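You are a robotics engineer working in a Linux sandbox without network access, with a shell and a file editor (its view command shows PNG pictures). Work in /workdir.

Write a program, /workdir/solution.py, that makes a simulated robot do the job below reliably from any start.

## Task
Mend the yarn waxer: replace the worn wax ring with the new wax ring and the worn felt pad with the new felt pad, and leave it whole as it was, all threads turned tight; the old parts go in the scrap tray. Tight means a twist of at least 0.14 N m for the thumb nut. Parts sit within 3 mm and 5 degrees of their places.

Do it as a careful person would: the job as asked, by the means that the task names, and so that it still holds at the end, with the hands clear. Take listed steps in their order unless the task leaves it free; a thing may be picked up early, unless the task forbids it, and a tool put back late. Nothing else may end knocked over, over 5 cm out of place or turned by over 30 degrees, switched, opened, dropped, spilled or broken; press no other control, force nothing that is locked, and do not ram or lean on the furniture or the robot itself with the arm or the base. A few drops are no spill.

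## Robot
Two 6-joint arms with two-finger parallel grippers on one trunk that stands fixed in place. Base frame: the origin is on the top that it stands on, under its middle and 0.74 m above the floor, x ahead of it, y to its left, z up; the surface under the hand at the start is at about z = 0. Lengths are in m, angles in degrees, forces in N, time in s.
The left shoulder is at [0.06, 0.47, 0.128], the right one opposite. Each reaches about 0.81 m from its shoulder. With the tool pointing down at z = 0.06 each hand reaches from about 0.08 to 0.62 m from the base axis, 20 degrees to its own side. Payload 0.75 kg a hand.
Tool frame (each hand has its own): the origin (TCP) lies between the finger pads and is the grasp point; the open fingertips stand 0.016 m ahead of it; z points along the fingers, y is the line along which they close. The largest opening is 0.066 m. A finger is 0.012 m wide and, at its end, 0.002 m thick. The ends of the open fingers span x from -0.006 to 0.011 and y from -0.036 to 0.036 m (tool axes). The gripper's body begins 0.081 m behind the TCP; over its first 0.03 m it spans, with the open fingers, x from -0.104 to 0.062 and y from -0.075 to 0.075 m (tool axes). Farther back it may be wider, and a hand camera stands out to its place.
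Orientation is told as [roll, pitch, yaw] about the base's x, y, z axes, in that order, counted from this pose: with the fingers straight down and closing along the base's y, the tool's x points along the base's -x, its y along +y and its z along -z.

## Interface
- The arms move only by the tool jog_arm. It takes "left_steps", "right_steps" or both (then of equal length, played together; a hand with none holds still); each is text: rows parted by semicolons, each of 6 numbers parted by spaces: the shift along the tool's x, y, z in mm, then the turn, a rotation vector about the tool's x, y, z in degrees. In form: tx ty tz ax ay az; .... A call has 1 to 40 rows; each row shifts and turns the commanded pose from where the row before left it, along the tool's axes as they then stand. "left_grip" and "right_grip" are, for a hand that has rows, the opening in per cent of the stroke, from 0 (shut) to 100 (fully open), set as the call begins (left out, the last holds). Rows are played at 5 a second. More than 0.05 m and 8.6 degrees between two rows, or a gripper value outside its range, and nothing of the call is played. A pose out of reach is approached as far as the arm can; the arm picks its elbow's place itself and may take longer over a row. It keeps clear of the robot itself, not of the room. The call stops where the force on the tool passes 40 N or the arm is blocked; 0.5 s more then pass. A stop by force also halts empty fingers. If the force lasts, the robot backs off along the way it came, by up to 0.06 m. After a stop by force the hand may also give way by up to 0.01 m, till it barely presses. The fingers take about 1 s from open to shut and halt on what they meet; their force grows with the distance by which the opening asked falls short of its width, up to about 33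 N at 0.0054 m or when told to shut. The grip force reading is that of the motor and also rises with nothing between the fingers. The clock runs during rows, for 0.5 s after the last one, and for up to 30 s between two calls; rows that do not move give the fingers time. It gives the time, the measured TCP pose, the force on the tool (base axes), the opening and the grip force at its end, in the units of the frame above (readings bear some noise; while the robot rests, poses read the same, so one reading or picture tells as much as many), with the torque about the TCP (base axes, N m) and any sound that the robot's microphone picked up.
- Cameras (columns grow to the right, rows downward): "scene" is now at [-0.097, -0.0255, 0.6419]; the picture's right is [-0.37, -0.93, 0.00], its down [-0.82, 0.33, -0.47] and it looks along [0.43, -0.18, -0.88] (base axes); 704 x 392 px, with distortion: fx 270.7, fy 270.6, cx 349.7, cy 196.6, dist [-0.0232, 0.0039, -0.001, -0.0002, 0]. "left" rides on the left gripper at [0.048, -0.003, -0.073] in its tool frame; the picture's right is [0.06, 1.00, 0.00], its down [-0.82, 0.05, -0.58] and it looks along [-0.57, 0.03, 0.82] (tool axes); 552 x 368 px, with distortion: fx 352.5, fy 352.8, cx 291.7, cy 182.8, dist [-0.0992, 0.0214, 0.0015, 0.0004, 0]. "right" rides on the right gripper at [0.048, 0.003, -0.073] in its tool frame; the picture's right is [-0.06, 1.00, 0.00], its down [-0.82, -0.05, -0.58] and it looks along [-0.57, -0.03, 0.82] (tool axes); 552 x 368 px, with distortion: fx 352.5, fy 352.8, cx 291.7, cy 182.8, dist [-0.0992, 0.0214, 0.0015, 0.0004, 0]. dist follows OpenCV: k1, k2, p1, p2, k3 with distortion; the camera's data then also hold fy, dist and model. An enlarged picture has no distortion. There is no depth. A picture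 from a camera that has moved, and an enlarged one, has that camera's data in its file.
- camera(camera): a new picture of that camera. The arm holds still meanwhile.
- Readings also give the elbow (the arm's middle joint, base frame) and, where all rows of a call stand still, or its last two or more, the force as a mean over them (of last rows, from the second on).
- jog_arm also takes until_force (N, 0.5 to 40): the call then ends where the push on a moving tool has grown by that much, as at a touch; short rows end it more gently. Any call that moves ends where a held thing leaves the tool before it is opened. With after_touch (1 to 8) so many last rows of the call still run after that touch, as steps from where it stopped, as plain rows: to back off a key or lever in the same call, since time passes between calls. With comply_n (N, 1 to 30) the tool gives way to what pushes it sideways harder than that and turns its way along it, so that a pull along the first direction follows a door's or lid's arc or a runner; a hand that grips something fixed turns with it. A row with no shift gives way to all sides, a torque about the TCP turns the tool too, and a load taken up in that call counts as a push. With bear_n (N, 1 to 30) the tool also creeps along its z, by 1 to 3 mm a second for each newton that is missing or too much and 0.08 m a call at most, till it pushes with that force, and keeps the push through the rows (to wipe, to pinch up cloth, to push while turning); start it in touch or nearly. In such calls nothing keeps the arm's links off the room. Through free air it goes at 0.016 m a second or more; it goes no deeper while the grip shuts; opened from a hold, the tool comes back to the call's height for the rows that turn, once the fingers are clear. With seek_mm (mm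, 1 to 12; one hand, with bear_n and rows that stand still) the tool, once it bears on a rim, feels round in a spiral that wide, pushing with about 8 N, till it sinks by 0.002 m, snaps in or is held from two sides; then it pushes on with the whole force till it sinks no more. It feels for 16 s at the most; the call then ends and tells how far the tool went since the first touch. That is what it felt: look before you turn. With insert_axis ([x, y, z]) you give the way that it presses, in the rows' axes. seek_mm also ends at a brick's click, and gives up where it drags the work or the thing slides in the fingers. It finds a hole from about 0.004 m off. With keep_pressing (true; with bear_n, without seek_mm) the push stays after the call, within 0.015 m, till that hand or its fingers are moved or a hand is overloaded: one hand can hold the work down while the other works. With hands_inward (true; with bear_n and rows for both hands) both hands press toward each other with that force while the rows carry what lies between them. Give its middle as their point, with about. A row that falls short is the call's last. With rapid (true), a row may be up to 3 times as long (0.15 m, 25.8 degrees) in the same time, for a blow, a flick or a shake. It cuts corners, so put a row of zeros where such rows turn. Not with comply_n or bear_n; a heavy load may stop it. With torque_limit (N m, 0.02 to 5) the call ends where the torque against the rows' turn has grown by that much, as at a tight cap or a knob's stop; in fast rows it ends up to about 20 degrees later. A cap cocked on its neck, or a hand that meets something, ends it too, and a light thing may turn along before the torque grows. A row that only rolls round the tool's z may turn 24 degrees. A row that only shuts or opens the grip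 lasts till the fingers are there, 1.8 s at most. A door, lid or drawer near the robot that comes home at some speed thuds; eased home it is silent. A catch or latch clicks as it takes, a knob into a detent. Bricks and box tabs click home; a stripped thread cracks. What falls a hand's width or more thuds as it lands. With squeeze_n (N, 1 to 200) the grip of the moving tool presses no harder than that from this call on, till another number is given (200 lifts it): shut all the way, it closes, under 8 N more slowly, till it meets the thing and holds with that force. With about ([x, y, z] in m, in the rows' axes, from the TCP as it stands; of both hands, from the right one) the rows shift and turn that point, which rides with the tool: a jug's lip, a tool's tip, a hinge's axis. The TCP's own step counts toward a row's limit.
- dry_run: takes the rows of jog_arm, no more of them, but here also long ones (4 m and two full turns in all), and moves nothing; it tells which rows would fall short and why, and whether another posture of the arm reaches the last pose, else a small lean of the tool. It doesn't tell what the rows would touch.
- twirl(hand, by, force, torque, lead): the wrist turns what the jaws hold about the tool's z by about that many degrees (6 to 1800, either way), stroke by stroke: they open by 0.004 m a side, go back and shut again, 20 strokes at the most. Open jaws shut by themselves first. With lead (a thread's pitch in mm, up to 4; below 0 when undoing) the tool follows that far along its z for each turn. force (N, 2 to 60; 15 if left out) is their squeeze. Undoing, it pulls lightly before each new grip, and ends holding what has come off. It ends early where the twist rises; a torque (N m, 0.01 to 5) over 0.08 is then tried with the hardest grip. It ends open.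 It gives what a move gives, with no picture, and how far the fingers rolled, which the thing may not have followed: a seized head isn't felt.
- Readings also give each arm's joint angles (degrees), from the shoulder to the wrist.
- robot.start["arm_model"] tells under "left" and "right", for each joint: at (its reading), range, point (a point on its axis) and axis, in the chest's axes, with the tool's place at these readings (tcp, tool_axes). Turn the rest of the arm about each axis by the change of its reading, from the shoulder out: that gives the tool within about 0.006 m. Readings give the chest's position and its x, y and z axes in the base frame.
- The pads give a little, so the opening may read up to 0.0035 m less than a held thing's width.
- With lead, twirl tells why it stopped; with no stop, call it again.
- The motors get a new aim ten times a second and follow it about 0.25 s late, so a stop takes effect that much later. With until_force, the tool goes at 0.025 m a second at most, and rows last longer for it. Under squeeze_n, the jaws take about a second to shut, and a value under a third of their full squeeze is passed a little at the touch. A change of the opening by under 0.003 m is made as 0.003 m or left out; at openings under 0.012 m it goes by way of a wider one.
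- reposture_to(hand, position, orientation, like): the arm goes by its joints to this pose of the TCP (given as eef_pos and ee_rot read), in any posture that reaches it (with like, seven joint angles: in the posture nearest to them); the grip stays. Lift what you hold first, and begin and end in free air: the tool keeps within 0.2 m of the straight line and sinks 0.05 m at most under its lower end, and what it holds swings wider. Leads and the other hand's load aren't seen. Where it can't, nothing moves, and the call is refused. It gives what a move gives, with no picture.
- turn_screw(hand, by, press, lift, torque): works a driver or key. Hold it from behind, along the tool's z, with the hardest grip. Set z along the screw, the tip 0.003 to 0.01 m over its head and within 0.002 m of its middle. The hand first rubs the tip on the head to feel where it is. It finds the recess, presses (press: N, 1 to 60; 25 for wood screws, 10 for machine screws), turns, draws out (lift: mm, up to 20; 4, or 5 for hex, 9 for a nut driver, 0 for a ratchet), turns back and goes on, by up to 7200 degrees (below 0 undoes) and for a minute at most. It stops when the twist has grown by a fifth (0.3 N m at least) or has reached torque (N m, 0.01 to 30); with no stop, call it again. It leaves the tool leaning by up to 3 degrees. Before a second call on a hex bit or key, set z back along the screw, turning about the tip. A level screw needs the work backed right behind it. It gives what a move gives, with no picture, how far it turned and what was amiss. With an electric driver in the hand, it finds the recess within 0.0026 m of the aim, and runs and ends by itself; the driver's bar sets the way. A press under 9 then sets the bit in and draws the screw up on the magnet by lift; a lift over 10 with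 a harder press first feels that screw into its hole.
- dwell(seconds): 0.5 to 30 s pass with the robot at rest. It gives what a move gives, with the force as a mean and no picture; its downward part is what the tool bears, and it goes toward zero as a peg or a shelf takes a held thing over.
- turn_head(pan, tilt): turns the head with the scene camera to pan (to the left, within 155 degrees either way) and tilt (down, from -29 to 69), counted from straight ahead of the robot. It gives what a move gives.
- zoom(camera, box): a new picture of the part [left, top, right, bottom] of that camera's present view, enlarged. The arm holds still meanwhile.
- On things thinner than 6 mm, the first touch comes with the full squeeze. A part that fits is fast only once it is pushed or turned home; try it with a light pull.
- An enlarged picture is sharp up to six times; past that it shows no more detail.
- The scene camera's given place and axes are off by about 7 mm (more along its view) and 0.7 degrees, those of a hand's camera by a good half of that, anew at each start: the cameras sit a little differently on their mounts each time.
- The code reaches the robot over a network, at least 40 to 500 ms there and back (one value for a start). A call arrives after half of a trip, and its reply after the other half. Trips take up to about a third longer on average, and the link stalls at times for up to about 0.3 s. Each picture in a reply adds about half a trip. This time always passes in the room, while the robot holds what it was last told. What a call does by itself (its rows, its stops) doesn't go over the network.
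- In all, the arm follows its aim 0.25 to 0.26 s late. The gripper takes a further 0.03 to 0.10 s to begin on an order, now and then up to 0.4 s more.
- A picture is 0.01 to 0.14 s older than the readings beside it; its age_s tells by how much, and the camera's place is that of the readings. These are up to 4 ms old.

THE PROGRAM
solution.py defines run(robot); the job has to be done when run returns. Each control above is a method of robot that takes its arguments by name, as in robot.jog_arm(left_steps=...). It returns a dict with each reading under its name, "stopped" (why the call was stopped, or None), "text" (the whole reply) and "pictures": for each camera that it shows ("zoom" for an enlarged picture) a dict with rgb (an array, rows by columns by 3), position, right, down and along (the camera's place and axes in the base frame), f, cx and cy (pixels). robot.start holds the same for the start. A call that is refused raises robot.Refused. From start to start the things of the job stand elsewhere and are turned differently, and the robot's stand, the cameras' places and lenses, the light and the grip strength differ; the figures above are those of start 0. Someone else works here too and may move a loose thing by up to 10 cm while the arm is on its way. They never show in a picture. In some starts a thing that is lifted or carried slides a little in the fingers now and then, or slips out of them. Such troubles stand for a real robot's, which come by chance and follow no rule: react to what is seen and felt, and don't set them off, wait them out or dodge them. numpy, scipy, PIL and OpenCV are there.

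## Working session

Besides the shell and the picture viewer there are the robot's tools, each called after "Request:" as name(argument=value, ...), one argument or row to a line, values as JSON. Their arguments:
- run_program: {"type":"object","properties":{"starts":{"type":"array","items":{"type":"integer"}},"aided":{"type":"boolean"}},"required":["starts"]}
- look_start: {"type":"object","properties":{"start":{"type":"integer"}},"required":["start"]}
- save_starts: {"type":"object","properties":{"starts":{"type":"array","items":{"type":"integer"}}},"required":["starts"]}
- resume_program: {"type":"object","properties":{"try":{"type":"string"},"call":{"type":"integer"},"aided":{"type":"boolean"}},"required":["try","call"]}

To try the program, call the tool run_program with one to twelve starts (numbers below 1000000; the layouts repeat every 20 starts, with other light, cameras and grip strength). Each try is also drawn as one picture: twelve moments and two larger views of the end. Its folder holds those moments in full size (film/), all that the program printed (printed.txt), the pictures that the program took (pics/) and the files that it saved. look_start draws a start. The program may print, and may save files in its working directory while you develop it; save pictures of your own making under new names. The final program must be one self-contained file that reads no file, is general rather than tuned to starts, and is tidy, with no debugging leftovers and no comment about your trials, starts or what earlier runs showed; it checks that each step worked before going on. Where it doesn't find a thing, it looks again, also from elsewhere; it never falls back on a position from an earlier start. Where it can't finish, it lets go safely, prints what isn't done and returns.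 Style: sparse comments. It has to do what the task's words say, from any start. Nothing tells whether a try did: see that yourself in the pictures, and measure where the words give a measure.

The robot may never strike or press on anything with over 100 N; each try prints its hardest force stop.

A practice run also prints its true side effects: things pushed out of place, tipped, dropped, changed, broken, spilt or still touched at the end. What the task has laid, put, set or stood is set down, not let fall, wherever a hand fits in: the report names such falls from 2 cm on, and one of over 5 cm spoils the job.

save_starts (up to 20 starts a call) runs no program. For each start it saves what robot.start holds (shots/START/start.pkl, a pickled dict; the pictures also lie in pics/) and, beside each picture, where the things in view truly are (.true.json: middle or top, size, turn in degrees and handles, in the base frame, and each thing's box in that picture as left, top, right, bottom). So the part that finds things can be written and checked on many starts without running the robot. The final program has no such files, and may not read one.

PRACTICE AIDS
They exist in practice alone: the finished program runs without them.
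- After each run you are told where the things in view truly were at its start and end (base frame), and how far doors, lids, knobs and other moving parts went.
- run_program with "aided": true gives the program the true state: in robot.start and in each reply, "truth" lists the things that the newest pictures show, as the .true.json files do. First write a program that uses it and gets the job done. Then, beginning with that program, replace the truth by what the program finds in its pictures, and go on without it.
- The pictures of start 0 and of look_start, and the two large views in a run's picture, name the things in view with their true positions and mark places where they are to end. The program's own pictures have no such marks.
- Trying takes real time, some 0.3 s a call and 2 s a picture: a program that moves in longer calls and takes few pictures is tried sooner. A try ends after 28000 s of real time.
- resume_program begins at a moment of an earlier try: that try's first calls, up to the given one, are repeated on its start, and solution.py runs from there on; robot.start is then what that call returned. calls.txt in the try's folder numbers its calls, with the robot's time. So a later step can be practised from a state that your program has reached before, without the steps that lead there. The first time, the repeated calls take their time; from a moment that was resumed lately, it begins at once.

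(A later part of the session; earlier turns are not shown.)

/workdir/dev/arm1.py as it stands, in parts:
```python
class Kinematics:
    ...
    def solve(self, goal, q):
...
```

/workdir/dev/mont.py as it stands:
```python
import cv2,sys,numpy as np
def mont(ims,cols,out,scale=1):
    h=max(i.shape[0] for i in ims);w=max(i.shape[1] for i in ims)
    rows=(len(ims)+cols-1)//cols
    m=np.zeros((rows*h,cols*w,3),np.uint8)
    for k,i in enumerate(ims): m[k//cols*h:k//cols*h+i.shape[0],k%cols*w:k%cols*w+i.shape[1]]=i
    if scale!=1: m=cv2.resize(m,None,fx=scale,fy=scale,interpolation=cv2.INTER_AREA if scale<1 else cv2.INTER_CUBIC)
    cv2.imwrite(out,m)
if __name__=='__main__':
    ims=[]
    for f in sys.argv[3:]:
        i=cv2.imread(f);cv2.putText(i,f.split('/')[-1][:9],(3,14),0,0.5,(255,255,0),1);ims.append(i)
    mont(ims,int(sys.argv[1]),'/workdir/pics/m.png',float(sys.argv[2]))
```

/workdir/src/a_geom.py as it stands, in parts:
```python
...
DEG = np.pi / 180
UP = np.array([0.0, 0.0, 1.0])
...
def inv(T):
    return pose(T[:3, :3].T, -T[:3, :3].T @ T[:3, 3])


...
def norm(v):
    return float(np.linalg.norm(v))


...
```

```bash
cd /workdir; cat dev/vis0.py; cat dev/fing.py; cat dev/wfit.py; cat solution.py | head -150
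```

```text
import numpy as np, cv2
from scipy.spatial.transform import Rotation as Rot
def pose(R,t):
    T=np.eye(4);T[:3,:3]=R;T[:3,3]=t;return T
def inv(T): return pose(T[:3,:3].T,-T[:3,:3].T@T[:3,3])
def apply(T,P): return np.asarray(P)@T[:3,:3].T+T[:3,3]
def delta(x,c):
    R=Rot.from_rotvec(x[:3]).as_matrix();return pose(R,c-R@c+x[3:6])
class View:
    def __init__(s,pic):
        s.rgb=pic['rgb'].astype(np.float32);s.h,s.w=s.rgb.shape[:2]
        s.F=np.array([pic['f'],pic.get('fy',pic['f'])]);s.C=np.array([pic['cx'],pic['cy']])
        s.dist=np.array(pic.get('dist',np.zeros(5)),float)
        s.T=pose(Rot.from_matrix(np.array([pic['right'],pic['down'],pic['along']]).T).as_matrix(),pic['position'])
    def project(s,P):
        P=np.asarray(P);z=np.maximum(P[...,2],1e-3);x=np.clip(P[...,0]/z,-1.8,1.8);y=np.clip(P[...,1]/z,-1.8,1.8);r=x*x+y*y
        k1,k2,p1,p2,k3=s.dist;k=1+r*(k1+r*(k2+r*k3))
        return np.stack([x*k+2*p1*x*y+p2*(r+2*x*x),y*k+p1*(r+2*y*y)+2*p2*x*y],-1)*s.F+s.C
    def rays(s,uv):
        K=np.array([[s.F[0],0,s.C[0]],[0,s.F[1],s.C[1]],[0,0,1]])
        n=cv2.undistortPoints(np.asarray(uv,float).reshape(-1,1,2),K,s.dist).reshape(-1,2)
        return np.c_[n,np.ones(len(n))]
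    def inside(s,uv,m=3): return (uv[...,0]>m)&(uv[...,1]>m)&(uv[...,0]<s.w-1-m)&(uv[...,1]<s.h-1-m)
def edges(img,uv,n,reach,signed):
    s=np.arange(-reach-1.5,reach+1.51,0.5)
    X=(uv[:,None]+s[None,:,None]*n[:,None]).astype(np.float32)
    prof=cv2.remap(img,X[...,0],X[...,1],cv2.INTER_LINEAR,borderMode=cv2.BORDER_REPLICATE)
    g=prof[:,4:]-prof[:,:-4];s=s[2:-2]
    g=np.maximum(g*signed,0) if signed else np.linalg.norm(g,axis=2)
    peak=(g[:,1:-1]>=g[:,:-2])&(g[:,1:-1]>=g[:,2:])
    k=np.argmax(g[:,1:-1]*peak*np.exp(-0.5*(s[1:-1]/reach)**2),1)+1;i=np.arange(len(g))
    a,b,c=g[i,k-1],g[i,k],g[i,k+1]
    d=s[k]+0.25*np.clip((a-c)/np.minimum(a-2*b+c,-1e-6),-1,1)
    return d,b*peak[i,k-1]
def lathe(profile,n=72):
    a=np.arange(n)*2*np.pi/n
    return np.vstack([np.c_[r*np.cos(a),r*np.sin(a),np.full(n,z)] for r,z in profile])
def puck(r,z0,z1,c): return lathe([(r-c,z0),(r,z0+c),(r,z1-c),(r-c,z1)])
def slab(a,b,z0,z1,r):
    t=np.radians([0,30,60,90]);pts=[]
    for sx in (1,-1):
        for sy in (1,-1):
            for z,sz in ((z0+r,-1),(z1-r,1)):
                for e in t:
                    pts.append(np.c_[sx*(a-r+r*np.cos(e)*np.cos(t)),sy*(b-r+r*np.cos(e)*np.sin(t)),np.full(4,z+sz*r*np.sin(e))])
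    return np.vstack(pts)
def outline(Pc,count):
    """Points on the silhouette of a convex solid: (index a, index b, share) so they can be followed in 3D."""
    xy=(Pc[:,:2]/np.maximum(Pc[:,2:],0.01)).astype(np.float32)
    h=cv2.convexHull(xy*1000,returnPoints=False).ravel();k=np.roll(h,-1)
    L=np.linalg.norm(xy[k]-xy[h],axis=1);c=np.r_[0,np.cumsum(L)]
    s=(np.arange(count)+0.5)/count*c[-1];i=np.searchsorted(c,s)-1;t=(s-c[i])/L[i]
    t=t*Pc[h[i],2]/(t*Pc[h[i],2]+(1-t)*Pc[k[i],2])
    return h[i],k[i],t[:,None],xy[h]
def within(poly,xy,m=0):
    e=np.roll(poly,-1,0)-poly;L=np.linalg.norm(e,axis=1);ok=L>1e-6;e=e[ok]/L[ok,None];poly=poly[ok]
    d=xy[:,None]-poly
    return (e[:,0]*d[...,1]-e[:,1]*d[...,0]>-m).all(1)
FING=np.array([9.70,-0.13,-0.11,16.07,14.72,12.69,-14.52,3.87])/1000
def finger_solid(w,s):
    xa,xb,e0,zt,xc,yc,xd,yd=FING
    A=np.array([xa,e0,zt]);B=np.array([xb,e0,zt]);A2=A+[0,0.002,0]
    C=np.array([xc,yc,zt-0.025]);D=np.array([xd,yd,zt-0.04])
    P=np.array([A,B,A2,A2+2*(C-A2),B+1.5*(D-B),[0.02,0.07,-0.04],[-0.02,0.07,-0.04]])
    return (P+[0,w/2,0])*[1,s,1]
import sys,pickle;sys.path.insert(0,'/workdir/dev')
from vis0 import *
from lib0 import rot
from scipy.optimize import least_squares
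from mont import mont
np.set_printoptions(precision=4,suppress=True,linewidth=150)
def nomcam(side):
    s=1 if side=='right' else -1
    al=np.array([-0.5745,-0.034*s,0.8178]);r=np.array([-0.059*s,0.9983,0.0]);al/=np.linalg.norm(al);r-=al*(r@al);r/=np.linalg.norm(r)
    return pose(np.array([r,np.cross(al,r),al]).T,[0.048,0.003*s,-0.073])
def lines(g,w):
    xa,xb,e0,zt,xc,yc,xd,yd=g
    out=[]
    for s in (-1,1):
        A=np.array([xa,w/2+e0,zt]);B=np.array([xb,w/2+e0,zt]);A2=A+[0,0.002,0]
        C=np.array([xc,w/2+yc,zt-0.025]);D=np.array([xd,w/2+yd,zt-0.04])
        for a,b,n,lo in ((C,A2,14,0.08),(A,B,8,0.2),(B,D,14,0.08)):
            t=np.linspace(lo,1-lo,n)[:,None];m=np.array([1,s,1])
            out.append(((a+(b-a)*t)*m,np.tile((b-a)*m*-s,(n,1))))
    return np.vstack([o[0] for o in out]),np.vstack([o[1] for o in out])
def sample(v,Ttc,g,w):
    P,t=lines(g,w);I=inv(Ttc);uv=v.project(apply(I,P));d=v.project(apply(I,P+1e-3*t))-uv
    d/=np.linalg.norm(d,axis=1)[:,None];return uv,np.c_[d[:,1],-d[:,0]]
if __name__=='__main__':
    obs=[]
    for s in range(20):
        d=pickle.load(open(f'/workdir/shots/{s}/start.pkl','rb'))
        for c in ('right','left'): obs.append((View(d['pictures'][c]),c,0.0661,2*s+(c=='left')))
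    for L in pickle.load(open('/workdir/runs/008_start13/log.pkl','rb')): obs.append((View(L['pic']),'right',L['w'],26))
    g=np.array([0.006,-0.006,0,0.016,0.011,0.016,-0.013,0.001]);X=np.zeros((40,6))
    G=[cv2.GaussianBlur(np.sqrt(o[0].rgb.mean(2)),(0,0),0.7) for o in obs]
    cam=lambda o,x:nomcam(o[1])@delta(x,np.zeros(3))
    g=np.array([9.7,-0.1,-0.13,15.7,14.7,12.7,-14.6,3.9])/1000
    for it,reach in enumerate((25,25,20,15,10,8,5,4,3,2,2,2,2)):
        M=[]
        for o,im in zip(obs,G):
            uv,n=sample(o[0],cam(o,X[o[3]]),g,o[2]);d,b=edges(im,uv,n,reach*o[0].F[0]/352,1)
            M.append((uv+n*d[:,None],n,(b>0.5)&o[0].inside(uv)))
        def res(x):
            g=x[:8];X=x[8:].reshape(-1,6)
            r=[(((sample(o[0],cam(o,X[o[3]]),g,o[2])[0]-m[0])*m[1]).sum(1)*m[2]) for o,m in zip(obs,M)]
            r=np.concatenate(r)/max(0.3,reach/6);r=r/(1+r*r)**0.25*0.5
            return np.r_[r,(X/[0.005,0.005,0.005,0.003,0.003,0.003]).ravel()]
        import scipy.sparse as sp
        S=sp.lil_matrix((len(obs)*72+240,248));S[:len(obs)*72,:8]=1
        for k,o in enumerate(obs):S[k*72:k*72+72,8+6*o[3]:14+6*o[3]]=1
        for k in range(240):S[len(obs)*72+k,8+k]=1
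        r=least_squares(res,np.r_[g,X.ravel()],jac_sparsity=S,x_scale=0.003,max_nfev=12,tr_options=dict(atol=1e-10,btol=1e-10,maxiter=2000))
        g=r.x[:8];X=r.x[8:].reshape(-1,6);print(g*1000,np.median(abs(r.fun[:len(obs)*72]))*max(0.3,reach/6))
    print(X.mean(0),X.std(0));print(np.round([np.percentile(abs(r.fun[k*72:k*72+72]),85)/3 for k in range(len(obs))],2))
    print(X[::2].mean(0),X[1::2].mean(0));print(X[0],X[1],X[26])
    ims=[]
    for o in obs[:2]+obs[-7:-3]:
        im=np.ascontiguousarray(o[0].rgb[...,::-1].astype(np.uint8))
        for u,n in zip(*sample(o[0],cam(o,X[o[3]]),g,o[2])): cv2.line(im,tuple(np.int32(u.round())),tuple(np.int32((u+4*n).round())),(0,255,0))
        ims.append(im)
    mont(ims,3,'/workdir/pics/m.png',0.8)
import sys,pickle,json;sys.path.insert(0,'/workdir/dev');sys.path.insert(0,'/workdir/src')
from vis0 import *
from a_geom import *
exec(open('/workdir/dev/arm1.py').read())
from fing import nomcam,sample
from geo import occl,rob
from scipy.optimize import least_squares
from mont import mont
np.set_printoptions(precision=2,suppress=True,linewidth=170)
def calib(pic,side,w):
    v=View(pic);im=cv2.GaussianBlur(np.sqrt(v.rgb.mean(2)),(0,0),0.7);x=np.zeros(6)
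    for reach in (30,25,15,8,5,3,2):
        uv,n=sample(v,nomcam(side)@delta(x,np.zeros(3)),FING,w);d,b=edges(im,uv,n,reach,1);u=uv+n*d[:,None];ok=b>0.5
        x=least_squares(lambda x:np.r_[rob(((sample(v,nomcam(side)@delta(x,np.zeros(3)),FING,w)[0]-u)*n).sum(1)*ok/max(.4,reach/5))*.5,x/[.005,.005,.005,.003,.003,.004]],x,x_scale=.003).x
    return nomcam(side)@delta(x,np.zeros(3))
def solids(g):
    a,b,z0,h,r,rd,cd,rb,rn,zn=g
    return [('plate',slab(a,b,z0,h,r)),('disc',puck(rd,.035,.044,cd)),('ring',puck(.019,.044,.06,.001)),('disc',puck(rd,.06,.069,cd)),('felt',puck(.016,.069,.078,.0005)),('brass',puck(rb,.078,.094,.001)),('nut',puck(rn,.101,zn,.002))]
def feats(v):
    im=cv2.GaussianBlur(v.rgb,(0,0),0.7)+5;R,G,B=cv2.split(im)
    return dict(plate=np.tanh((G-R)/(G+R)/0.12)*3,disc=np.sqrt(im.min(2)),nut=-np.sqrt(im.max(2)),brass=(R-B)/(R+B)*8)
GOOD=dict(plate={None},disc={None,'plate','ring'},brass={'plate','disc','felt'},nut={None,'plate','disc'})
def measure(v,F,Tco,S,occ,reach,only=None):
    out=[];O=[]
    for name,P in S:
        Pc=apply(Tco,P);O.append((Pc,)+outline(Pc,200 if name=='plate' else 70))
    for j,(name,P) in enumerate(S):
        if name not in F or (only and name not in only):continue
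        Pc,ia,ib,t,poly=O[j];Q=Pc[ia]*(1-t)+Pc[ib]*t;xy=Q[:,:2]/Q[:,2:]
        uv=v.project(Q);e=Pc[ib]-Pc[ia];d=v.project(Q+1e-4*e/np.linalg.norm(e,axis=1)[:,None])-uv;d/=np.linalg.norm(d,axis=1)[:,None]+1e-12
        n=np.c_[d[:,1],-d[:,0]];ok=v.inside(uv,min(reach,5)+2)
        for o in occ+[o[4] for o in O[j+1:]]: ok&=~within(o,xy,(min(reach,8)+2)/v.F[0])
        good=np.full(len(xy),None in GOOD[name])
        for k in range(j):
            if S[k][0] in GOOD[name]: good|=within(O[k][4],xy,-2/v.F[0])
            else: good&=~within(O[k][4],xy,2/v.F[0])
        dd,b=edges(F[name],uv,n,reach,-1);ok&=(b>0.6)&good
        out.append((j,ia[ok],ib[ok],t[ok],(uv+n*dd[:,None])[ok],n[ok]))
    return out
def resid(v,Tco,S,M):
    return np.concatenate([((v.project(apply(Tco,S[j][1][ia]*(1-t)+S[j][1][ib]*t))-u)*n).sum(1) for j,ia,ib,t,u,n in M])
if __name__=='__main__':
  g=np.array([110,50,6,16,3,24,.7,17,14.7,115])/1000;S=solids(g);ALL=[]
  for s in (0,2,4,7):
    LOG,_=pickle.load(open(f'/workdir/runs/013_start{s}/log.pkl','rb'));H=LOG[0];cam=calib(H['start']['pictures']['right'],'right',.0661)
    Two=upright(H['W'],H['yaw']*DEG);x0=np.zeros(6)
    for L in [LOG[18]]+LOG[1:]:
        v=View(L['pic']);F=feats(v);x=x0.copy();oc=occl(cam,L['w'])
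        Tco=lambda x:inv(nudged(L['read'],x)@cam)@Two
        first=not x0.any()
        for reach in ((50,40,30) if first else ())+(15,10,6,4,3,2,2):
            M=measure(v,F,Tco(x),S,oc,reach,['plate'] if reach>6 else None)
            x=least_squares(lambda x:np.r_[rob(resid(v,Tco(x),S,M)/max(.4,reach/4)),(x-x0)/np.array([.01,.01,.01,.05,.05,.05])*(1 if first or reach<6 else 4)],x,x_scale=.003,max_nfev=5).x
        if first:x0=x.copy();continue
        L.update(v=v,F=F,x=x,cam=cam,Two=Two,oc=oc,s=s,kin=Kinematics(H['start'],'right'),M=M);ALL.append(L)
  for it in range(3):
    def Tco(L,x):return inv(nudged(L['read'],x)@L['cam'])@L['Two']
    A=np.zeros((10,10));b=np.zeros(10);store=[]
    for L in ALL:
        M=L['M']=measure(L['v'],L['F'],Tco(L,L['x']),S,L['oc'],2)
        r=resid(L['v'],Tco(L,L['x']),S,M);w=1/(1+(r/.5)**2)
        Jx=np.array([(resid(L['v'],Tco(L,L['x']+1e-5*e),S,M)-r)/1e-5 for e in np.eye(6)]).T
        if 'SS' not in dir() or SSi!=it: SS=[solids(g+1e-5*e) for e in np.eye(10)];SSi=it
        Jg=np.array([(resid(L['v'],Tco(L,L['x']),q,M)-r)/1e-5 for q in SS]).T
        Hx=np.linalg.inv(Jx.T*w@Jx);C=Jg.T*w@Jx
        A+=Jg.T*w@Jg-C@Hx@C.T;b+=Jg.T*w@r-C@Hx@(Jx.T*w@r);store.append((Hx,C,Jx.T*w@r));L['cov']=Hx
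    dg=-np.linalg.solve(A+np.eye(10)*1e6,b);g=g+dg;S=solids(g);print(g*1000)
    for L,(Hx,C,bx) in zip(ALL,store):L['x']=L['x']-Hx@(bx+C.T@dg)
  pickle.dump([{k:L[k] for k in ('tag','read','q','lag','x','s','cov')}|dict(J=L['kin'].forward(L['q'])[1]) for L in ALL],open('/workdir/dev/err.pkl','wb'))
  for L in ALL[40:60]:
    r=resid(L['v'],Tco(L,L['x']),S,L['M'])
    print(L['tag'].ljust(22),L['x'][:3]*1000,np.degrees(L['x'][3:]),np.percentile(abs(r),[50,90]),np.sqrt(np.diag(L['cov']))*[1e3,1e3,1e3,57,57,57])
  ims=[]
  for i in (0,12,33,35,57,74):
    L=ALL[i];im=np.ascontiguousarray(L['v'].rgb[...,::-1].astype(np.uint8))
    for mm in L['M']:
        for u,n,rr in zip(mm[4],mm[5],resid(L['v'],Tco(L,L['x']),S,[mm])): cv2.line(im,tuple(np.int32(u.round())),tuple(np.int32((u+10*rr*n).round())),(255,0,255))
    ims.append(im)
  mont(ims,3,'/workdir/pics/m.png',1)
"""Mend the yarn waxer: swap its wax ring and felt pad, and put it together again."""
import cv2
import numpy as np
from scipy.spatial.transform import Rotation

MM = 0.001
DEG = np.pi / 180
UP = np.array([0.0, 0.0, 1.0])
FINGERS_DOWN = np.diag([-1.0, 1.0, -1.0])


class Trouble(Exception):
    """A step could not be done."""


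def pose(R, t):
    T = np.eye(4)
    T[:3, :3], T[:3, 3] = R, t
    return T


def inv(T):
    return pose(T[:3, :3].T, -T[:3, :3].T @ T[:3, 3])


def apply(T, points):
    return np.asarray(points, float) @ T[:3, :3].T + T[:3, 3]


def turn(vector):
    return Rotation.from_rotvec(vector).as_matrix()


def rotvec(R):
    return Rotation.from_matrix(R).as_rotvec()


def norm(v):
    return float(np.linalg.norm(v))


def unit(v):
    return np.asarray(v, float) / (norm(v) + 1e-12)


def skew(v):
    return np.cross(np.eye(3), v)


def nudged(T, twist):
    """T turned about its own origin by twist[3:] and shifted by twist[:3], in the outer axes."""
    return pose(turn(twist[3:]) @ T[:3, :3], T[:3, 3] + twist[:3])


def twist_to(T, goal):
    return np.r_[goal[:3, 3] - T[:3, 3], rotvec(goal[:3, :3] @ T[:3, :3].T)]


def shifted(T, shift):
    return pose(T[:3, :3], T[:3, 3] + shift)


def at_height(T, z):
    return shifted(T, (z - T[2, 3]) * UP)


def upright(position, yaw=0.0):
    return pose(turn(yaw * UP), position)


def hand_pose(position, yaw):
    return pose(turn(yaw * UP) @ FINGERS_DOWN, position)


def yaw_of(T):
    return float(np.arctan2(-T[0, 1], T[1, 1]))


def tilt_of(T):
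    return float(np.arccos(min(1.0, abs(T[2, 2]))))


def swing(a, b):
    """The shortest turn that takes direction a to direction b, as a rotation vector."""
    axis = np.cross(a, b)
    return unit(axis) * np.arctan2(norm(axis), np.dot(a, b))


def wrap(angle, period=2 * np.pi):
    return (angle + period / 2) % period - period / 2


class Kinematics:
    def __init__(self, start, side):
        model, joints = start["arm_model"][side], [0, 1, 3, 4, 5, 6]
        chest = np.array(start["chest position"])
        self.home = np.radians(model["at"])[joints]
        self.limits = np.radians(model["range"])[joints]
        self.points = np.array(model["point"])[joints] + chest
        self.axes = np.array([unit(model["axis"][j]) for j in joints])
        R = Rotation.from_matrix(np.array(model["tool_axes"]).T).as_matrix()
        self.tool = pose(R, model["tcp"] + chest)
        self.shoulder = self.points[1]

    def forward(self, q):
        T, axes, points = np.eye(4), [], []
        for axis, point, R in zip(self.axes, self.points, turn(self.axes * (q - self.home)[:, None])):
            axes.append(T[:3, :3] @ axis)
            points.append(apply(T, point))
            T = T @ pose(R, point - R @ point)
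        T = T @ self.tool
        return T, np.vstack([np.cross(axes, T[:3, 3] - points).T, np.transpose(axes)])

    def solve(self, goal, q):
        q = np.array(q, float)
        for _ in range(40):
            T, J = self.forward(q)
            step = np.linalg.solve(J.T @ J + 1e-6 * np.eye(6), J.T @ twist_to(T, goal))
            size = abs(step).max()
            q += step * min(1.0, 0.3 / (size + 1e-12))
            if size < 1e-6:
                break
        return q

class Arm:
    BAND = np.array([0.17, 0.6, 0.5, 0.3, 0.45, 0.2]) * DEG
    LEVER = np.array([0.45, 0.2, 0.35, 0.2, 0.2, 0.03])
    def __init__(self, robot, side):
        self.robot, self.side = robot, side
        self.kin = Kinematics(robot.start, side)
        self.q = self.kin.home
        self.take(robot.start)
        self.aim = self.read.copy()
        self.lag = np.zeros(6)
        self.centre = np.zeros(6)
    def take(self, reply):
        side=self.side;self.reply=reply
        R = Rotation.from_euler("xyz", reply[side + "_ee_rot"], degrees=True).as_matrix()
        self.read = pose(R @ FINGERS_DOWN, reply[side + "_eef_pos"])
        self.q = self.kin.solve(self.read, np.radians(reply[side + "_joint angles"])[[0,1,3,4,5,6]])
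        self.width = reply[side + "_gripper_width"]
        self.force = np.array(reply[side + "_ft_force"]); self.torque=np.array(reply[side + "_wrist_torque"])
    def jog(self, goal, step=0.03, spin=7*DEG, rest=0, grip=None, **options):
        tw = twist_to(self.aim, goal)
        n = int(max(1, np.ceil(norm(tw[:3]) / step), np.ceil(norm(tw[3:]) / spin)))
        rows, T = [], self.aim
        for _ in range(n):
            rows.append(np.r_[T[:3, :3].T @ tw[:3] / n / MM, T[:3, :3].T @ tw[3:] / n / DEG])
            T = nudged(T, tw / n)
        rows += [np.zeros(6)] * rest
```

```bash
cd /workdir; sed -n 150,260p solution.py; cat dev/geo.py | head -60; cat dev/mont.py; cat layouts.txt | head -60; nproc; free -g; python3 -c "import cv2,scipy,numpy;print(cv2.__version__,scipy.__version__,numpy.__version__)"; ls shots/0 shots/0/pics; cat shots/0/pics/*scene.true.json | head -80
```

```text
        rows += [np.zeros(6)] * rest
        options[self.side + "_steps"] = "; ".join(" ".join("%.4f" % v for v in r) for r in rows)
        if grip is not None: options[self.side + "_grip"] = grip
        before = self.q
        reply = self.robot.jog_arm(**options)
        self.take(reply)
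        self.aim = self.read.copy() if "commanded pose is now" in (reply["stopped"] or "") else goal
        self.lag = self.kin.solve(self.aim, self.q) - self.q
        TRACE.append((self.side,self.q.copy(),self.lag.copy(),self.force,self.torque,self.kin.forward(self.q)[1]))
        self.moved=self.q-before
        return reply
TRACE=[]
import pickle
def run(robot):
    s=robot.start
    w=[x for x in s['truth'] if x['name']=='yarn waxer'][0]
    W=np.array(w['centre']);W[2]=0
    a=Arm(robot,'right');l=Arm(robot,'left')
    l.jog(hand_pose([0.22,0.35,0.22],0))
    LOG=[dict(start={k:v for k,v in s.items()},W=W,yaw=w['yaw'])]
    def pic(tag):
        p=robot.camera(camera='right')['pictures']['right']
        LOG.append(dict(tag=tag,pic=p,read=a.read.copy(),q=a.q.copy(),lag=a.lag.copy(),w=a.width,f=a.force,tq=a.torque))
    rng=np.random.default_rng(1)
    a.jog(hand_pose(W+[0,-0.03,0.175],60*DEG))
    for yaw,back,side,z in ((60,.04,0,.18),(60,.04,.03,.18),(60,.04,0,.18),(60,.04,-.03,.18),(60,.04,0,.18),(60,.04,0,.15),(60,.04,0,.18),(60,.01,0,.18),(60,.04,0,.18),(60,.1,0,.18),(60,.04,0,.18),(60,.1,0,.1),(60,.1,0,.15),(60,0,0,.15),(20,0,0,.15),(-20,0,0,.15),(100,0,0,.15),(100,.12,0,.16),(100,.2,0,.1),(100,.2,0,.2)):
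        T=hand_pose(W+[0,0,z],yaw*DEG);T=shifted(T,T[:3,0]*back+T[:3,1]*side)
        a.jog(T,rest=1);pic(str((yaw,back,side,z)))
    T0=hand_pose(W+[0,0,.165],45*DEG);a.jog(T0)
    for k in range(60):
        a.jog(nudged(a.aim,np.r_[rng.normal(size=3)*0.003,0,0,0]+0.15*twist_to(a.aim,T0)))
    pickle.dump((LOG,TRACE),open('log.pkl','wb'))
import sys,pickle,json;sys.path.insert(0,'/workdir/dev')
from vis0 import *
from fing import nomcam,sample
from lib0 import rot,rpy
from scipy.optimize import least_squares
from mont import mont
np.set_printoptions(precision=3,suppress=True,linewidth=150)
def solids(g):
    a,b,z0,h,r,rd,cd,rb,rn=g
    return [('plate',slab(a,b,z0,h,r)),('disc',puck(rd,.035,.044,cd)),('ring',puck(.019,.044,.06,.001)),('disc',puck(rd,.06,.069,cd)),('felt',puck(.016,.069,.078,.0005)),('brass',puck(rb,.078,.094,.001)),('nut',puck(rn,.101,.115,.002))]
def feats(v):
    im=cv2.GaussianBlur(v.rgb,(0,0),0.7)+5;R,G,B=cv2.split(im)
    return dict(plate=np.tanh((G-R)/(G+R)/0.12)*3,disc=np.sqrt(im.min(2)),nut=-np.sqrt(im.max(2)),brass=(R-B)/(R+B)*8)
def measure(v,F,Tco,S,occ,reach):
    out=[];occ=list(occ)
    for j in range(len(S)-1,-1,-1):
        name,P=S[j];Pc=apply(Tco,P);ia,ib,t,poly=outline(Pc,200 if name=='plate' else 70)
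        Q=Pc[ia]*(1-t)+Pc[ib]*t
        if name in F:
            uv=v.project(Q);e=Pc[ib]-Pc[ia];d=v.project(Q+1e-4*e/np.linalg.norm(e,axis=1)[:,None])-uv;d/=np.linalg.norm(d,axis=1)[:,None]+1e-12
            n=np.c_[d[:,1],-d[:,0]];ok=v.inside(uv,reach+2)
            for o in occ: ok&=~within(o,Q[:,:2]/Q[:,2:],(reach+2)/v.F[0])
            dd,b=edges(F[name],uv,n,reach,-1);ok&=b>0.6
            out.append((j,ia[ok],ib[ok],t[ok],(uv+n*dd[:,None])[ok],n[ok]))
        occ.append(poly)
    return out
def resid(v,Tco,S,M):
    return np.concatenate([((v.project(apply(Tco,S[j][1][ia]*(1-t)+S[j][1][ib]*t))-u)*n).sum(1) for j,ia,ib,t,u,n in M])
def occl(Ttc,w): return [outline(apply(inv(Ttc),finger_solid(w,s)),4)[3] for s in (1,-1)]
rob=lambda r:r/(1+r*r)**0.35
if __name__=='__main__':
    Two=pose(Rot.from_euler('z',-66,degrees=True).as_matrix(),[0.232,-0.053,0])
    cam={'right':nomcam('right')@delta(np.array([-0.0003,-0.0017,-0.0012,0.0005,0,-0.0023]),np.zeros(3)),'left':nomcam('left')@delta(np.array([-0.0019,0.0046,0.004,0.0022,0.0018,0.007]),np.zeros(3))}
    obs=[]
    for f in ('004','006'):
        for L in pickle.load(open(f'/workdir/runs/{f}_start0/log.pkl','rb')):
            if L['tag'] in ('f','side2','side2z'):continue
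            L['v']=View(L['pic']);L['F']=feats(L['v']);L['k']=obs[-1]['k']+(not L['tag'].endswith('z')) if obs else 0;obs.append(L)
    g=np.array([110,50,2,14,3,24,1,17,15])/1000;g0=g.copy();X=np.zeros((obs[-1]['k']+1,6))
    def Tco(L,x): return inv(delta(x,L['p'])@pose(L['R'],L['p'])@cam[L['side']])@Two
    for it,reach in enumerate((30,30,20,20,12,12,8,6,4,3,2,2,2,2)):
        S=solids(g);sc=lambda L:(L['v'].F[0]/352)**0.7
        M=[measure(L['v'],L['F'],Tco(L,X[L['k']]),S,occl(cam[L['side']],L['w']),reach*sc(L)) for L in obs]
        def res(x):
            S=solids(x[:9]);X=x[9:].reshape(-1,6)
            return np.r_[np.concatenate([rob(resid(L['v'],Tco(L,X[L['k']]),S,m)/max(0.4,reach/4)) for L,m in zip(obs,M)]),(X/[.05,.05,.05,.01,.01,.01]).ravel(),(x[:9]-g0)/(2e-6 if reach>5 else 0.0005)/[1,1,3,3,1,.1,1,1,1]]
        r=least_squares(res,np.r_[g,X.ravel()],x_scale=0.003,max_nfev=6);g=r.x[:9];X=r.x[9:].reshape(-1,6)
    print(g*1000);S=solids(g);ims=[]
    for L,m in zip(obs,M):
        r=resid(L['v'],Tco(L,X[L['k']]),S,m);x=X[L['k']]
        print(L['tag'],L['p'],rpy(L['R'])[2].round(),np.degrees(x[:3]),x[3:]*1000,len(r),np.percentile(abs(r),[50,90]))
        im=np.ascontiguousarray(L['v'].rgb[...,::-1].astype(np.uint8))
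        for mm in m:
            for u,n,rr in zip(mm[4],mm[5],resid(L['v'],Tco(L,x),S,[mm])): cv2.line(im,tuple(np.int32(u.round())),tuple(np.int32((u+10*rr*n).round())),(255,0,255))
        ims.append(im)
    mont([ims[i] for i in (0,2,3,6,7,8,9,12,13)],3,'/workdir/pics/m.png',1)
import cv2,sys,numpy as np
def mont(ims,cols,out,scale=1):
    h=max(i.shape[0] for i in ims);w=max(i.shape[1] for i in ims)
    rows=(len(ims)+cols-1)//cols
    m=np.zeros((rows*h,cols*w,3),np.uint8)
    for k,i in enumerate(ims): m[k//cols*h:k//cols*h+i.shape[0],k%cols*w:k%cols*w+i.shape[1]]=i
    if scale!=1: m=cv2.resize(m,None,fx=scale,fy=scale,interpolation=cv2.INTER_AREA if scale<1 else cv2.INTER_CUBIC)
    cv2.imwrite(out,m)
if __name__=='__main__':
    ims=[]
    for f in sys.argv[3:]:
        i=cv2.imread(f);cv2.putText(i,f.split('/')[-1][:9],(3,14),0,0.5,(255,255,0),1);ims.append(i)
    mont(ims,int(sys.argv[1]),'/workdir/pics/m.png',float(sys.argv[2]))
--- 0 [0.3363, 0.1042, 0.2389] [0.35, -0.2273, 0.2407] [-22.0, 62.1] [-0.097  -0.0255  0.6419] [0.06, 0.47, 0.0]
    yarn waxer [0.232, -0.053, 0.054] [0.22, 0.1, 0.108] -66.0
    porcelain disc [0.232, -0.053, 0.039] [0.048, 0.048, 0.009] -66.0
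    wax ring [0.263, 0.159, 0.02] [0.038, 0.038, 0.016] 143.0
    porcelain disc [0.232, -0.053, 0.064] [0.048, 0.048, 0.009] -66.0
    felt pad [0.18, 0.205, 0.017] [0.032, 0.032, 0.009] -45.0
    brass weight [0.232, -0.053, 0.086] [0.034, 0.034, 0.016] -66.0
    thumb nut [0.232, -0.053, 0.105] [0.03, 0.03, 0.019] -66.0
    scrap tray [0.344, -0.312, 0.011] [0.15, 0.12, 0.022] -83.0
    waxer parts board [0.288, 0.201, 0.006] [0.2, 0.22, 0.012] -84.0
    leaflet [0.552, -0.024, 0.133] [0.42, 0.193, 0.265] -87.0
--- 1 [0.3477, 0.058, 0.2384] [0.3111, -0.2792, 0.2981] [-16.1, 65.5] [-0.099  -0.0177  0.6381] [0.06, 0.47, 0.0]
    yarn waxer [0.156, -0.09, 0.054] [0.22, 0.1, 0.108] -99.0
    porcelain disc [0.156, -0.09, 0.039] [0.048, 0.048, 0.009] -99.0
    wax ring [0.133, 0.153, 0.02] [0.038, 0.038, 0.016] -90.0
    porcelain disc [0.156, -0.09, 0.064] [0.048, 0.048, 0.009] -99.0
    felt pad [0.214, 0.185, 0.017] [0.032, 0.032, 0.009] -132.0
    brass weight [0.156, -0.09, 0.086] [0.034, 0.034, 0.016] -99.0
    thumb nut [0.156, -0.09, 0.105] [0.03, 0.03, 0.019] -99.0
    leaflet [0.502, -0.116, 0.133] [0.42, 0.193, 0.265] -92.0
    waxer parts board [0.229, 0.171, 0.006] [0.2, 0.22, 0.012] -101.0
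    scrap tray [0.218, -0.33, 0.011] [0.15, 0.12, 0.022] -60.0
--- 2 [0.346, 0.0662, 0.2389] [0.354, -0.2209, 0.2406] [-19.3, 57.6] [-0.0905 -0.0245  0.6475] [0.06, 0.47, 0.0]
    yarn waxer [0.307, -0.087, 0.054] [0.22, 0.1, 0.108] -93.0
    porcelain disc [0.307, -0.087, 0.039] [0.048, 0.048, 0.009] -93.0
    wax ring [0.265, 0.207, 0.02] [0.038, 0.038, 0.016] -88.0
    porcelain disc [0.307, -0.087, 0.064] [0.048, 0.048, 0.009] -93.0
    felt pad [0.197, 0.245, 0.017] [0.032, 0.032, 0.009] 179.0
    brass weight [0.307, -0.087, 0.086] [0.034, 0.034, 0.016] -93.0
    thumb nut [0.307, -0.087, 0.105] [0.03, 0.03, 0.019] -93.0
    worn wax ring [0.307, -0.087, 0.052] [0.038, 0.038, 0.016] -93.0
    worn felt pad [0.307, -0.087, 0.073] [0.032, 0.032, 0.009] -93.0
    leaflet [0.518, -0.152, 0.133] [0.42, 0.193, 0.265] -100.0
    scrap tray [0.285, -0.337, 0.011] [0.15, 0.12, 0.022] -95.0
    waxer parts board [0.272, 0.242, 0.006] [0.2, 0.22, 0.012] -98.0
--- 3 [0.3953, 0.4709, 0.2032] [0.2733, -0.3175, 0.3636] [-28.6, 67.3] [-0.1064 -0.0292  0.6362] [0.06, 0.47, 0.0]
    yarn waxer [0.219, -0.12, 0.054] [0.22, 0.1, 0.108] -106.0
    porcelain disc [0.219, -0.12, 0.039] [0.048, 0.048, 0.009] -106.0
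    wax ring [0.17, 0.129, 0.02] [0.038, 0.038, 0.016] 136.0
    porcelain disc [0.219, -0.12, 0.064] [0.048, 0.048, 0.009] -106.0
    felt pad [0.262, 0.141, 0.017] [0.032, 0.032, 0.009] 138.0
    brass weight [0.219, -0.12, 0.086] [0.034, 0.034, 0.016] -106.0
    thumb nut [0.219, -0.12, 0.105] [0.03, 0.03, 0.019] -106.0
    scrap tray [0.218, -0.345, 0.011] [0.15, 0.12, 0.022] -83.0
    leaflet [0.431, -0.123, 0.133] [0.42, 0.193, 0.265] -90.0
    waxer parts board [0.198, 0.15, 0.006] [0.2, 0.22, 0.012] -89.0
--- 4 [0.2749, 0.0867, 0.277] [0.3088, -0.1705, 0.2405] [7.2, 53.0] [-0.0816  0.0099  0.6537] [0.06, 0.47, 0.0]
    yarn waxer [0.247, -0.046, 0.054] [0.22, 0.1, 0.108] -107.0
    porcelain disc [0.247, -0.046, 0.039] [0.048, 0.048, 0.009] -107.0
    wax ring [0.167, 0.246, 0.02] [0.038, 0.038, 0.016] 174.0
    porcelain disc [0.247, -0.046, 0.064] [0.048, 0.048, 0.009] -107.0
    felt pad [0.215, 0.211, 0.017] [0.032, 0.032, 0.009] -118.0
    brass weight [0.247, -0.046, 0.086] [0.034, 0.034, 0.016] -107.0
    thumb nut [0.247, -0.046, 0.105] [0.03, 0.03, 0.019] -107.0
    worn felt pad [0.247, -0.046, 0.073] [0.032, 0.032, 0.009] -107.0
    leaflet [0.478, -0.033, 0.133] [0.42, 0.193, 0.265] -92.0
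    scrap tray [0.246, -0.34, 0.011] [0.15, 0.12, 0.022] -95.0
    waxer parts board [0.231, 0.206, 0.006] [0.2, 0.22, 0.012] -96.0
--- 5 [0.3559, 0.2187, 0.2398] [0.3288, -0.1281, 0.2399] [-0.1, 52.6] [-8.050e-02 -2.000e-04  6.542e-01] [0.06, 0.47, 0.0]
    yarn waxer [0.26, 0.006, 0.054] [0.22, 0.1, 0.108] -71.0
2
               total        used        free      shared  buff/cache   available
Mem:               3           0           3           0           0           3
Swap:              0           0           0
4.12.0 1.16.1 2.3.5
shots/0:
pics
start.pkl

shots/0/pics:
000_left.json
000_left.png
000_left.true.json
000_right.json
000_right.png
000_right.true.json
000_scene.json
000_scene.png
000_scene.true.json
{"time_s": 0.0, "things": [{"name": "yarn waxer", "centre": [0.232, -0.053, 0.054], "size": [0.22, 0.1, 0.108], "yaw": -66.0, "tilt": 0, "foot_top_z": [0.0, 0.108], "box": [265, 167, 354, 247]}, {"name": "porcelain disc", "centre": [0.232, -0.053, 0.039], "size": [0.048, 0.048, 0.009], "yaw": -66.0, "tilt": 0, "foot_top_z": [0.035, 0.044], "box": [299, 197, 319, 208]}, {"name": "wax ring", "centre": [0.263, 0.159, 0.02], "size": [0.038, 0.038, 0.016], "yaw": 143.0, "tilt": 0, "foot_top_z": [0.012, 0.028], "box": [216, 213, 233, 230]}, {"name": "porcelain disc", "centre": [0.232, -0.053, 0.064], "size": [0.048, 0.048, 0.009], "yaw": -66.0, "tilt": 0, "foot_top_z": [0.06, 0.069], "box": [298, 186, 319, 204]}, {"name": "felt pad", "centre": [0.18, 0.205, 0.017], "size": [0.032, 0.032, 0.009], "yaw": -45.0, "tilt": 0, "foot_top_z": [0.012, 0.021], "box": [204, 252, 219, 268]}, {"name": "brass weight", "centre": [0.232, -0.053, 0.086], "size": [0.034, 0.034, 0.016], "yaw": -66.0, "tilt": 0, "foot_top_z": [0.078, 0.094], "box": [299, 185, 314, 197]}, {"name": "thumb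 nut", "centre": [0.232, -0.053, 0.105], "size": [0.03, 0.03, 0.019], "yaw": -66.0, "tilt": 0, "foot_top_z": [0.096, 0.115], "box": [298, 178, 313, 192]}, {"name": "scrap tray", "top": [0.344, -0.312, 0.004], "size": [0.144, 0.114], "yaw": -83.0}, {"name": "scrap tray", "centre": [0.344, -0.312, 0.011], "size": [0.15, 0.12, 0.022], "yaw": -83.0, "tilt": 0, "foot_top_z": [0.0, 0.022], "box": [351, 118, 414, 168]}, {"name": "waxer parts board", "centre": [0.288, 0.201, 0.006], "size": [0.2, 0.22, 0.012], "yaw": -84.0, "tilt": 0, "foot_top_z": [0.0, 0.012], "box": [159, 172, 261, 280]}, {"name": "leaflet", "centre": [0.552, -0.024, 0.133], "size": [0.42, 0.193, 0.265], "yaw": -87.0, "tilt": 0, "foot_top_z": [0.0, 0.265], "box": [167, 7, 344, 171]}]}
```

View /workdir/start0/pics/000_scene.png

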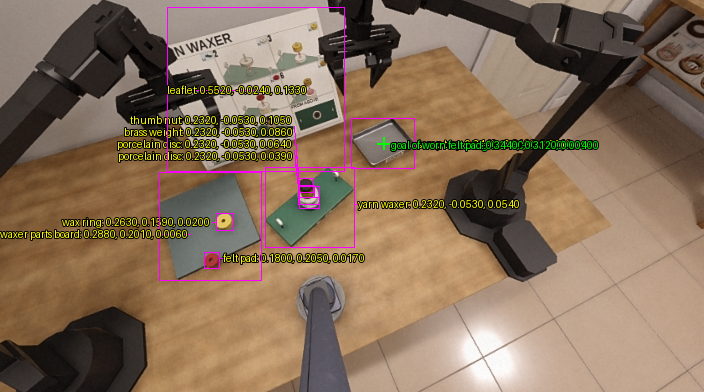

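```bash
cd /workdir; cat > dev/f1.py <<'E'
import pickle,numpy as np,sys
sys.path.insert(0,'src')
from a_geom import *
np.set_printoptions(precision=2,suppress=True,linewidth=170)
D=pickle.load(open('dev/err.pkl','rb'))
for s in (0,2,4,7):
    L=[d for d in D if d['s']==s]
    def design(d,kind):
        J=d['J'];p=d['read'][:3,3];R=d['read'][:3,:3]
        cols=[J];sig=[np.full(6,2*DEG)]
        B=np.zeros((6,3));B[0,0]=B[1,1]=1;B[:3,2]=np.cross(UP,p-[0.25,-.05,0]);B[5,2]=1
        cols.append(B);sig.append([.0004,.0004,.4*DEG])
        if kind>=1:
            cols.append(np.block([[R,np.zeros((3,3))],[np.zeros((3,3)),R]]));sig.append([.0005]*3+[.3*DEG]*3)
        if kind>=2:
            # gravity sag: torque ~ lever
            sh=np.array([.06,-.47,.128]);r=norm((p-sh)[:2])
            cols.append(J[:,[1]]*(r-.45)/.1);sig.append([.3*DEG])
        if kind>=3:
            cols.append(J*d['lag']/DEG);sig.append([.5*DEG]*6)
        return np.hstack(cols),np.concatenate(sig)
    for kind in (0,1,2,3):
        H=0;b=0
        for d in L:
            A,sig=design(d,kind);W=np.linalg.inv(d['cov']*2+np.diag([.0001]*3+[.03*DEG]*3)**2)
            H=H+A.T@W@A;b=b+A.T@W@d['x']
        x=np.linalg.solve(H+np.diag(sig**-2.),b)
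        r=np.array([d['x']-design(d,kind)[0]@x for d in L])*[1e3,1e3,1e3,57,57,57]
        print(s,kind,np.degrees(x[:6]),'rms',np.sqrt((r**2).mean(0)),'med',np.median(abs(r),0), np.degrees(x[15:]) if kind>1 else '')
        if kind==1 and s in(0,7):
            for d,rr in zip(L,r):print('   ',d['tag'].ljust(24),d['x']*[1e3,1e3,1e3,57,57,57],rr)
E
python3 dev/f1.py
```

```text
0 0 [ 0.3  -1.8   0.47  2.41 -1.58 -1.28] rms [1.53 2.1  1.67 0.07 0.46 0.11] med [0.69 0.82 1.47 0.03 0.44 0.03] 
0 1 [ 0.34 -1.64  0.81  2.13 -2.33 -1.11] rms [1.15 1.78 1.23 0.32 0.3  0.1 ] med [0.67 0.56 1.07 0.07 0.13 0.05] 
    (60, 0.04, 0, 0.18)      [-9.87  3.98 12.04  3.62  1.62  0.71] [ 0.27 -0.16  0.83  0.1   0.13  0.05]
    (60, 0.04, 0.03, 0.18)   [-11.24   4.08  12.7    3.51   1.84   0.7 ] [-0.7   0.34  1.36  0.06  0.1   0.01]
    (60, 0.04, 0, 0.18)      [-10.     4.22  11.9    3.58   1.62   0.69] [0.14 0.06 0.74 0.06 0.13 0.04]
    (60, 0.04, -0.03, 0.18)  [-8.49  3.79 11.62  3.62  1.35  0.64] [ 1.27 -0.64  0.53  0.05  0.13 -0.  ]
    (60, 0.04, 0, 0.18)      [-9.73  4.24 12.3   3.6   1.6   0.68] [0.44 0.19 1.12 0.08 0.13 0.01]
    (60, 0.04, 0, 0.15)      [-9.94  4.58 11.11  3.58  1.56  0.59] [ 0.04  0.29 -0.2   0.08  0.12  0.07]
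    (60, 0.04, 0, 0.18)      [-10.05   4.09  12.14   3.59   1.63   0.68] [ 0.08 -0.08  1.02  0.07  0.14  0.05]
    (60, 0.01, 0, 0.18)      [-9.48  4.81 12.02  3.5   1.53  0.73] [ 0.53  0.63 -0.02 -0.03  0.08 -0.04]
    (60, 0.04, 0, 0.18)      [-9.86  4.1  12.29  3.62  1.61  0.65] [ 0.26 -0.07  1.09  0.09  0.13 -0.  ]
    (60, 0.1, 0, 0.18)       [-11.44   2.44  11.71   3.53   1.5    0.65] [-0.92 -1.39  2.16  0.03 -0.05  0.1 ]
    (60, 0.04, 0, 0.18)      [-9.96  4.01 12.35  3.59  1.58  0.74] [0.25 0.02 1.17 0.07 0.1  0.06]
    (60, 0.1, 0, 0.1)        [-10.25   4.31   8.18   3.5    1.44   0.4 ] [-0.64 -0.48 -1.7   0.06  0.04  0.37]
    (60, 0.1, 0, 0.15)       [-11.21   3.3   10.12   3.53   1.44   0.42] [-1.02 -0.98  0.55  0.05 -0.06  0.11]
    (60, 0, 0, 0.15)         [-8.91  5.58 10.6   3.52  1.55  0.61] [ 0.78  0.96 -1.76 -0.    0.15 -0.01]
    (20, 0, 0, 0.15)         [-8.79  5.68 11.04  3.46  1.53  0.49] [ 0.96  0.63 -1.31 -0.53  0.16 -0.13]
    (-20, 0, 0, 0.15)        [-8.38  5.62 11.56  3.43  1.6   0.71] [ 1.17  0.2  -0.75 -0.89  0.56  0.09]
    (100, 0, 0, 0.15)        [-9.34  5.54 10.66  3.61  1.57  0.65] [ 0.04  1.11 -1.68  0.47  0.42  0.04]
    (100, 0.12, 0, 0.16)     [-7.12  1.83  9.93  3.75  0.98  0.41] [ 1.67 -2.8   0.19  0.55  0.53 -0.02]
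    (100, 0.2, 0, 0.1)       [-4.93  1.83  7.52  3.39  0.21 -0.1 ] [ 1.87 -3.56 -1.04  0.36  0.58 -0.07]
    (100, 0.2, 0, 0.2)       [-4.79 -1.19 10.29  3.72  0.46  0.68] [ 3.48 -6.03  2.21  0.54  0.67  0.04]
0 2 [ 0.26 -1.15  0.03  2.28 -1.87 -1.2 ] rms [0.89 1.81 1.38 0.26 0.23 0.11] med [0.63 0.56 0.94 0.14 0.16 0.04] [-0.29]
0 3 [ 0.05 -1.2  -0.03  1.73 -1.35 -1.39] rms [0.69 1.49 1.17 0.17 0.16 0.14] med [0.48 0.55 0.77 0.07 0.09 0.05] [-0.24  0.12  0.08  0.21  1.94  0.28 -0.02]
2 0 [ 1.04 -0.6  -0.21 -1.63 -0.58 -1.78] rms [1.35 1.93 1.55 0.27 0.43 0.1 ] med [0.95 1.14 1.47 0.13 0.44 0.04] 
2 1 [ 0.92 -0.58  0.65 -1.66 -1.87 -1.74] rms [1.11 1.53 0.89 0.29 0.23 0.09] med [0.43 0.7  0.66 0.09 0.07 0.04] 
2 2 [ 0.88  0.07 -0.37 -1.52 -1.29 -1.97] rms [0.85 1.47 1.24 0.23 0.14 0.1 ] med [0.47 0.7  0.59 0.1  0.12 0.04] [-0.4]
2 3 [ 0.66 -0.09 -0.24 -1.55 -0.98 -2.16] rms [0.83 1.16 1.09 0.2  0.13 0.11] med [0.39 0.52 0.59 0.1  0.06 0.07] [-0.39  0.31  0.13  0.2   1.24  0.4  -0.06]
4 0 [ 0.03 -0.89  0.58 -0.18 -0.08  1.42] rms [1.33 2.03 1.47 0.25 0.2  0.05] med [0.72 0.92 0.79 0.17 0.08 0.04] 
4 1 [-0.2  -0.61  1.12  0.03 -0.96  1.39] rms [1.34 1.59 1.21 0.18 0.28 0.05] med [0.42 0.61 0.71 0.04 0.14 0.04] 
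4 2 [-0.28 -0.03  0.29  0.15 -0.49  1.26] rms [1.07 1.64 1.5  0.16 0.16 0.05] med [0.24 0.6  0.56 0.11 0.09 0.03] [-0.31]
4 3 [-0.3  -0.07  0.36 -0.04 -0.43  1.29] rms [1.05 1.62 1.46 0.16 0.16 0.06] med [0.33 0.68 0.5  0.11 0.07 0.04] [-0.32  0.08  0.02  0.07  0.74  0.12 -0.22]
7 0 [ 0.39  0.33 -1.01 -3.34  2.42  1.7 ] rms [0.81 1.48 1.28 0.2  0.24 0.07] med [0.5  0.61 1.23 0.08 0.22 0.06] 
7 1 [ 0.29  0.12  0.05 -3.37  1.27  1.76] rms [0.67 1.32 0.92 0.14 0.16 0.07] med [0.34 0.52 0.75 0.07 0.09 0.04] 
    (60, 0.04, 0, 0.18)      [ 8.04 -6.04  5.18 -2.96 -2.05 -0.49] [-0.14  0.01  1.07  0.   -0.05  0.05]
    (60, 0.04, 0.03, 0.18)   [ 7.99 -5.05  5.07 -2.8  -2.24 -0.5 ] [-0.88  0.43  0.95 -0.08  0.    0.05]
    (60, 0.04, 0, 0.18)      [ 8.18 -5.79  5.01 -2.98 -2.11 -0.53] [-0.06  0.24  0.9  -0.02 -0.1   0.03]
    (60, 0.04, -0.03, 0.18)  [ 7.59 -6.28  5.51 -3.28 -1.84 -0.56] [ 0.08  0.27  1.38 -0.09 -0.09 -0.01]
    (60, 0.04, 0, 0.18)      [ 8.21 -5.95  4.87 -2.98 -2.07 -0.5 ] [ 0.01  0.13  0.75 -0.01 -0.07  0.06]
    (60, 0.04, 0, 0.15)      [ 8.09 -6.06  4.13 -2.93 -1.91 -0.33] [ 0.15  0.01  0.05 -0.    0.01 -0.04]
    (60, 0.04, 0, 0.18)      [ 8.23 -6.02  4.65 -2.95 -2.07 -0.53] [-0.07 -0.03  0.47  0.01 -0.04 -0.03]
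    (60, 0.01, 0, 0.18)      [ 7.95 -5.03  4.64 -2.94 -2.18 -0.6 ] [-0.02  0.92  0.58  0.03 -0.17 -0.01]
    (60, 0.04, 0, 0.18)      [ 8.28 -5.87  4.91 -2.99 -2.02 -0.57] [ 0.02  0.15  0.75 -0.03 -0.01 -0.01]
    (60, 0.1, 0, 0.18)       [ 7.84 -8.11  4.96 -2.89 -2.11 -0.59] [-1.12 -1.91  0.74  0.02 -0.05  0.01]
    (60, 0.04, 0, 0.18)      [ 8.09 -5.8   4.98 -2.97 -2.01 -0.56] [-0.19  0.26  0.83 -0.01  0.   -0.  ]
    (60, 0.1, 0, 0.1)        [ 6.99 -8.16  3.06 -2.93 -1.91  0.18] [-0.97 -2.16 -1.19 -0.14 -0.13 -0.14]
    (60, 0.1, 0, 0.15)       [ 7.66 -8.25  3.88 -2.81 -2.08 -0.23] [-1.1  -2.13 -0.42  0.06 -0.08 -0.02]
    (60, 0, 0, 0.15)         [ 8.16 -4.77  3.84 -3.04 -2.03 -0.28] [ 0.57  1.17 -0.2  -0.08 -0.1   0.01]
    (20, 0, 0, 0.15)         [ 8.45 -4.73  4.32 -2.76 -1.75 -0.47] [ 0.49  0.74  0.29 -0.16  0.07 -0.17]
    (-20, 0, 0, 0.15)        [ 8.2  -4.76  3.32 -2.57 -2.34 -0.25] [-0.37  0.61 -0.71 -0.31 -0.37  0.04]
    (100, 0, 0, 0.15)        [ 8.22 -4.93  3.87 -3.26 -1.99 -0.39] [ 0.66  1.62 -0.18 -0.09  0.23 -0.09]
    (100, 0.12, 0, 0.16)     [  7.48 -10.22   5.    -3.5   -1.12  -0.32] [ 1.29 -2.01  0.79  0.2   0.33  0.05]
    (100, 0.2, 0, 0.1)       [ 1.83 -8.39  2.99 -4.1  -0.19  0.22] [-1.34  0.35 -1.31 -0.26  0.16 -0.05]
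    (100, 0.2, 0, 0.2)       [  4.38 -12.92   6.5   -3.79  -0.27  -0.98] [ 0.31 -3.42  2.15  0.33  0.26 -0.11]
7 2 [ 0.08  0.01 -0.85 -3.06  1.65  1.47] rms [0.84 1.33 1.08 0.24 0.21 0.07] med [0.18 0.51 0.59 0.09 0.09 0.04] [-0.69]
7 3 [ 0.05 -0.01 -0.89 -3.09  1.73  1.43] rms [0.92 1.28 0.99 0.25 0.21 0.11] med [0.26 0.61 0.45 0.12 0.06 0.08] [-0.71 -0.09  0.15  0.08  0.32  0.12 -0.61]
```

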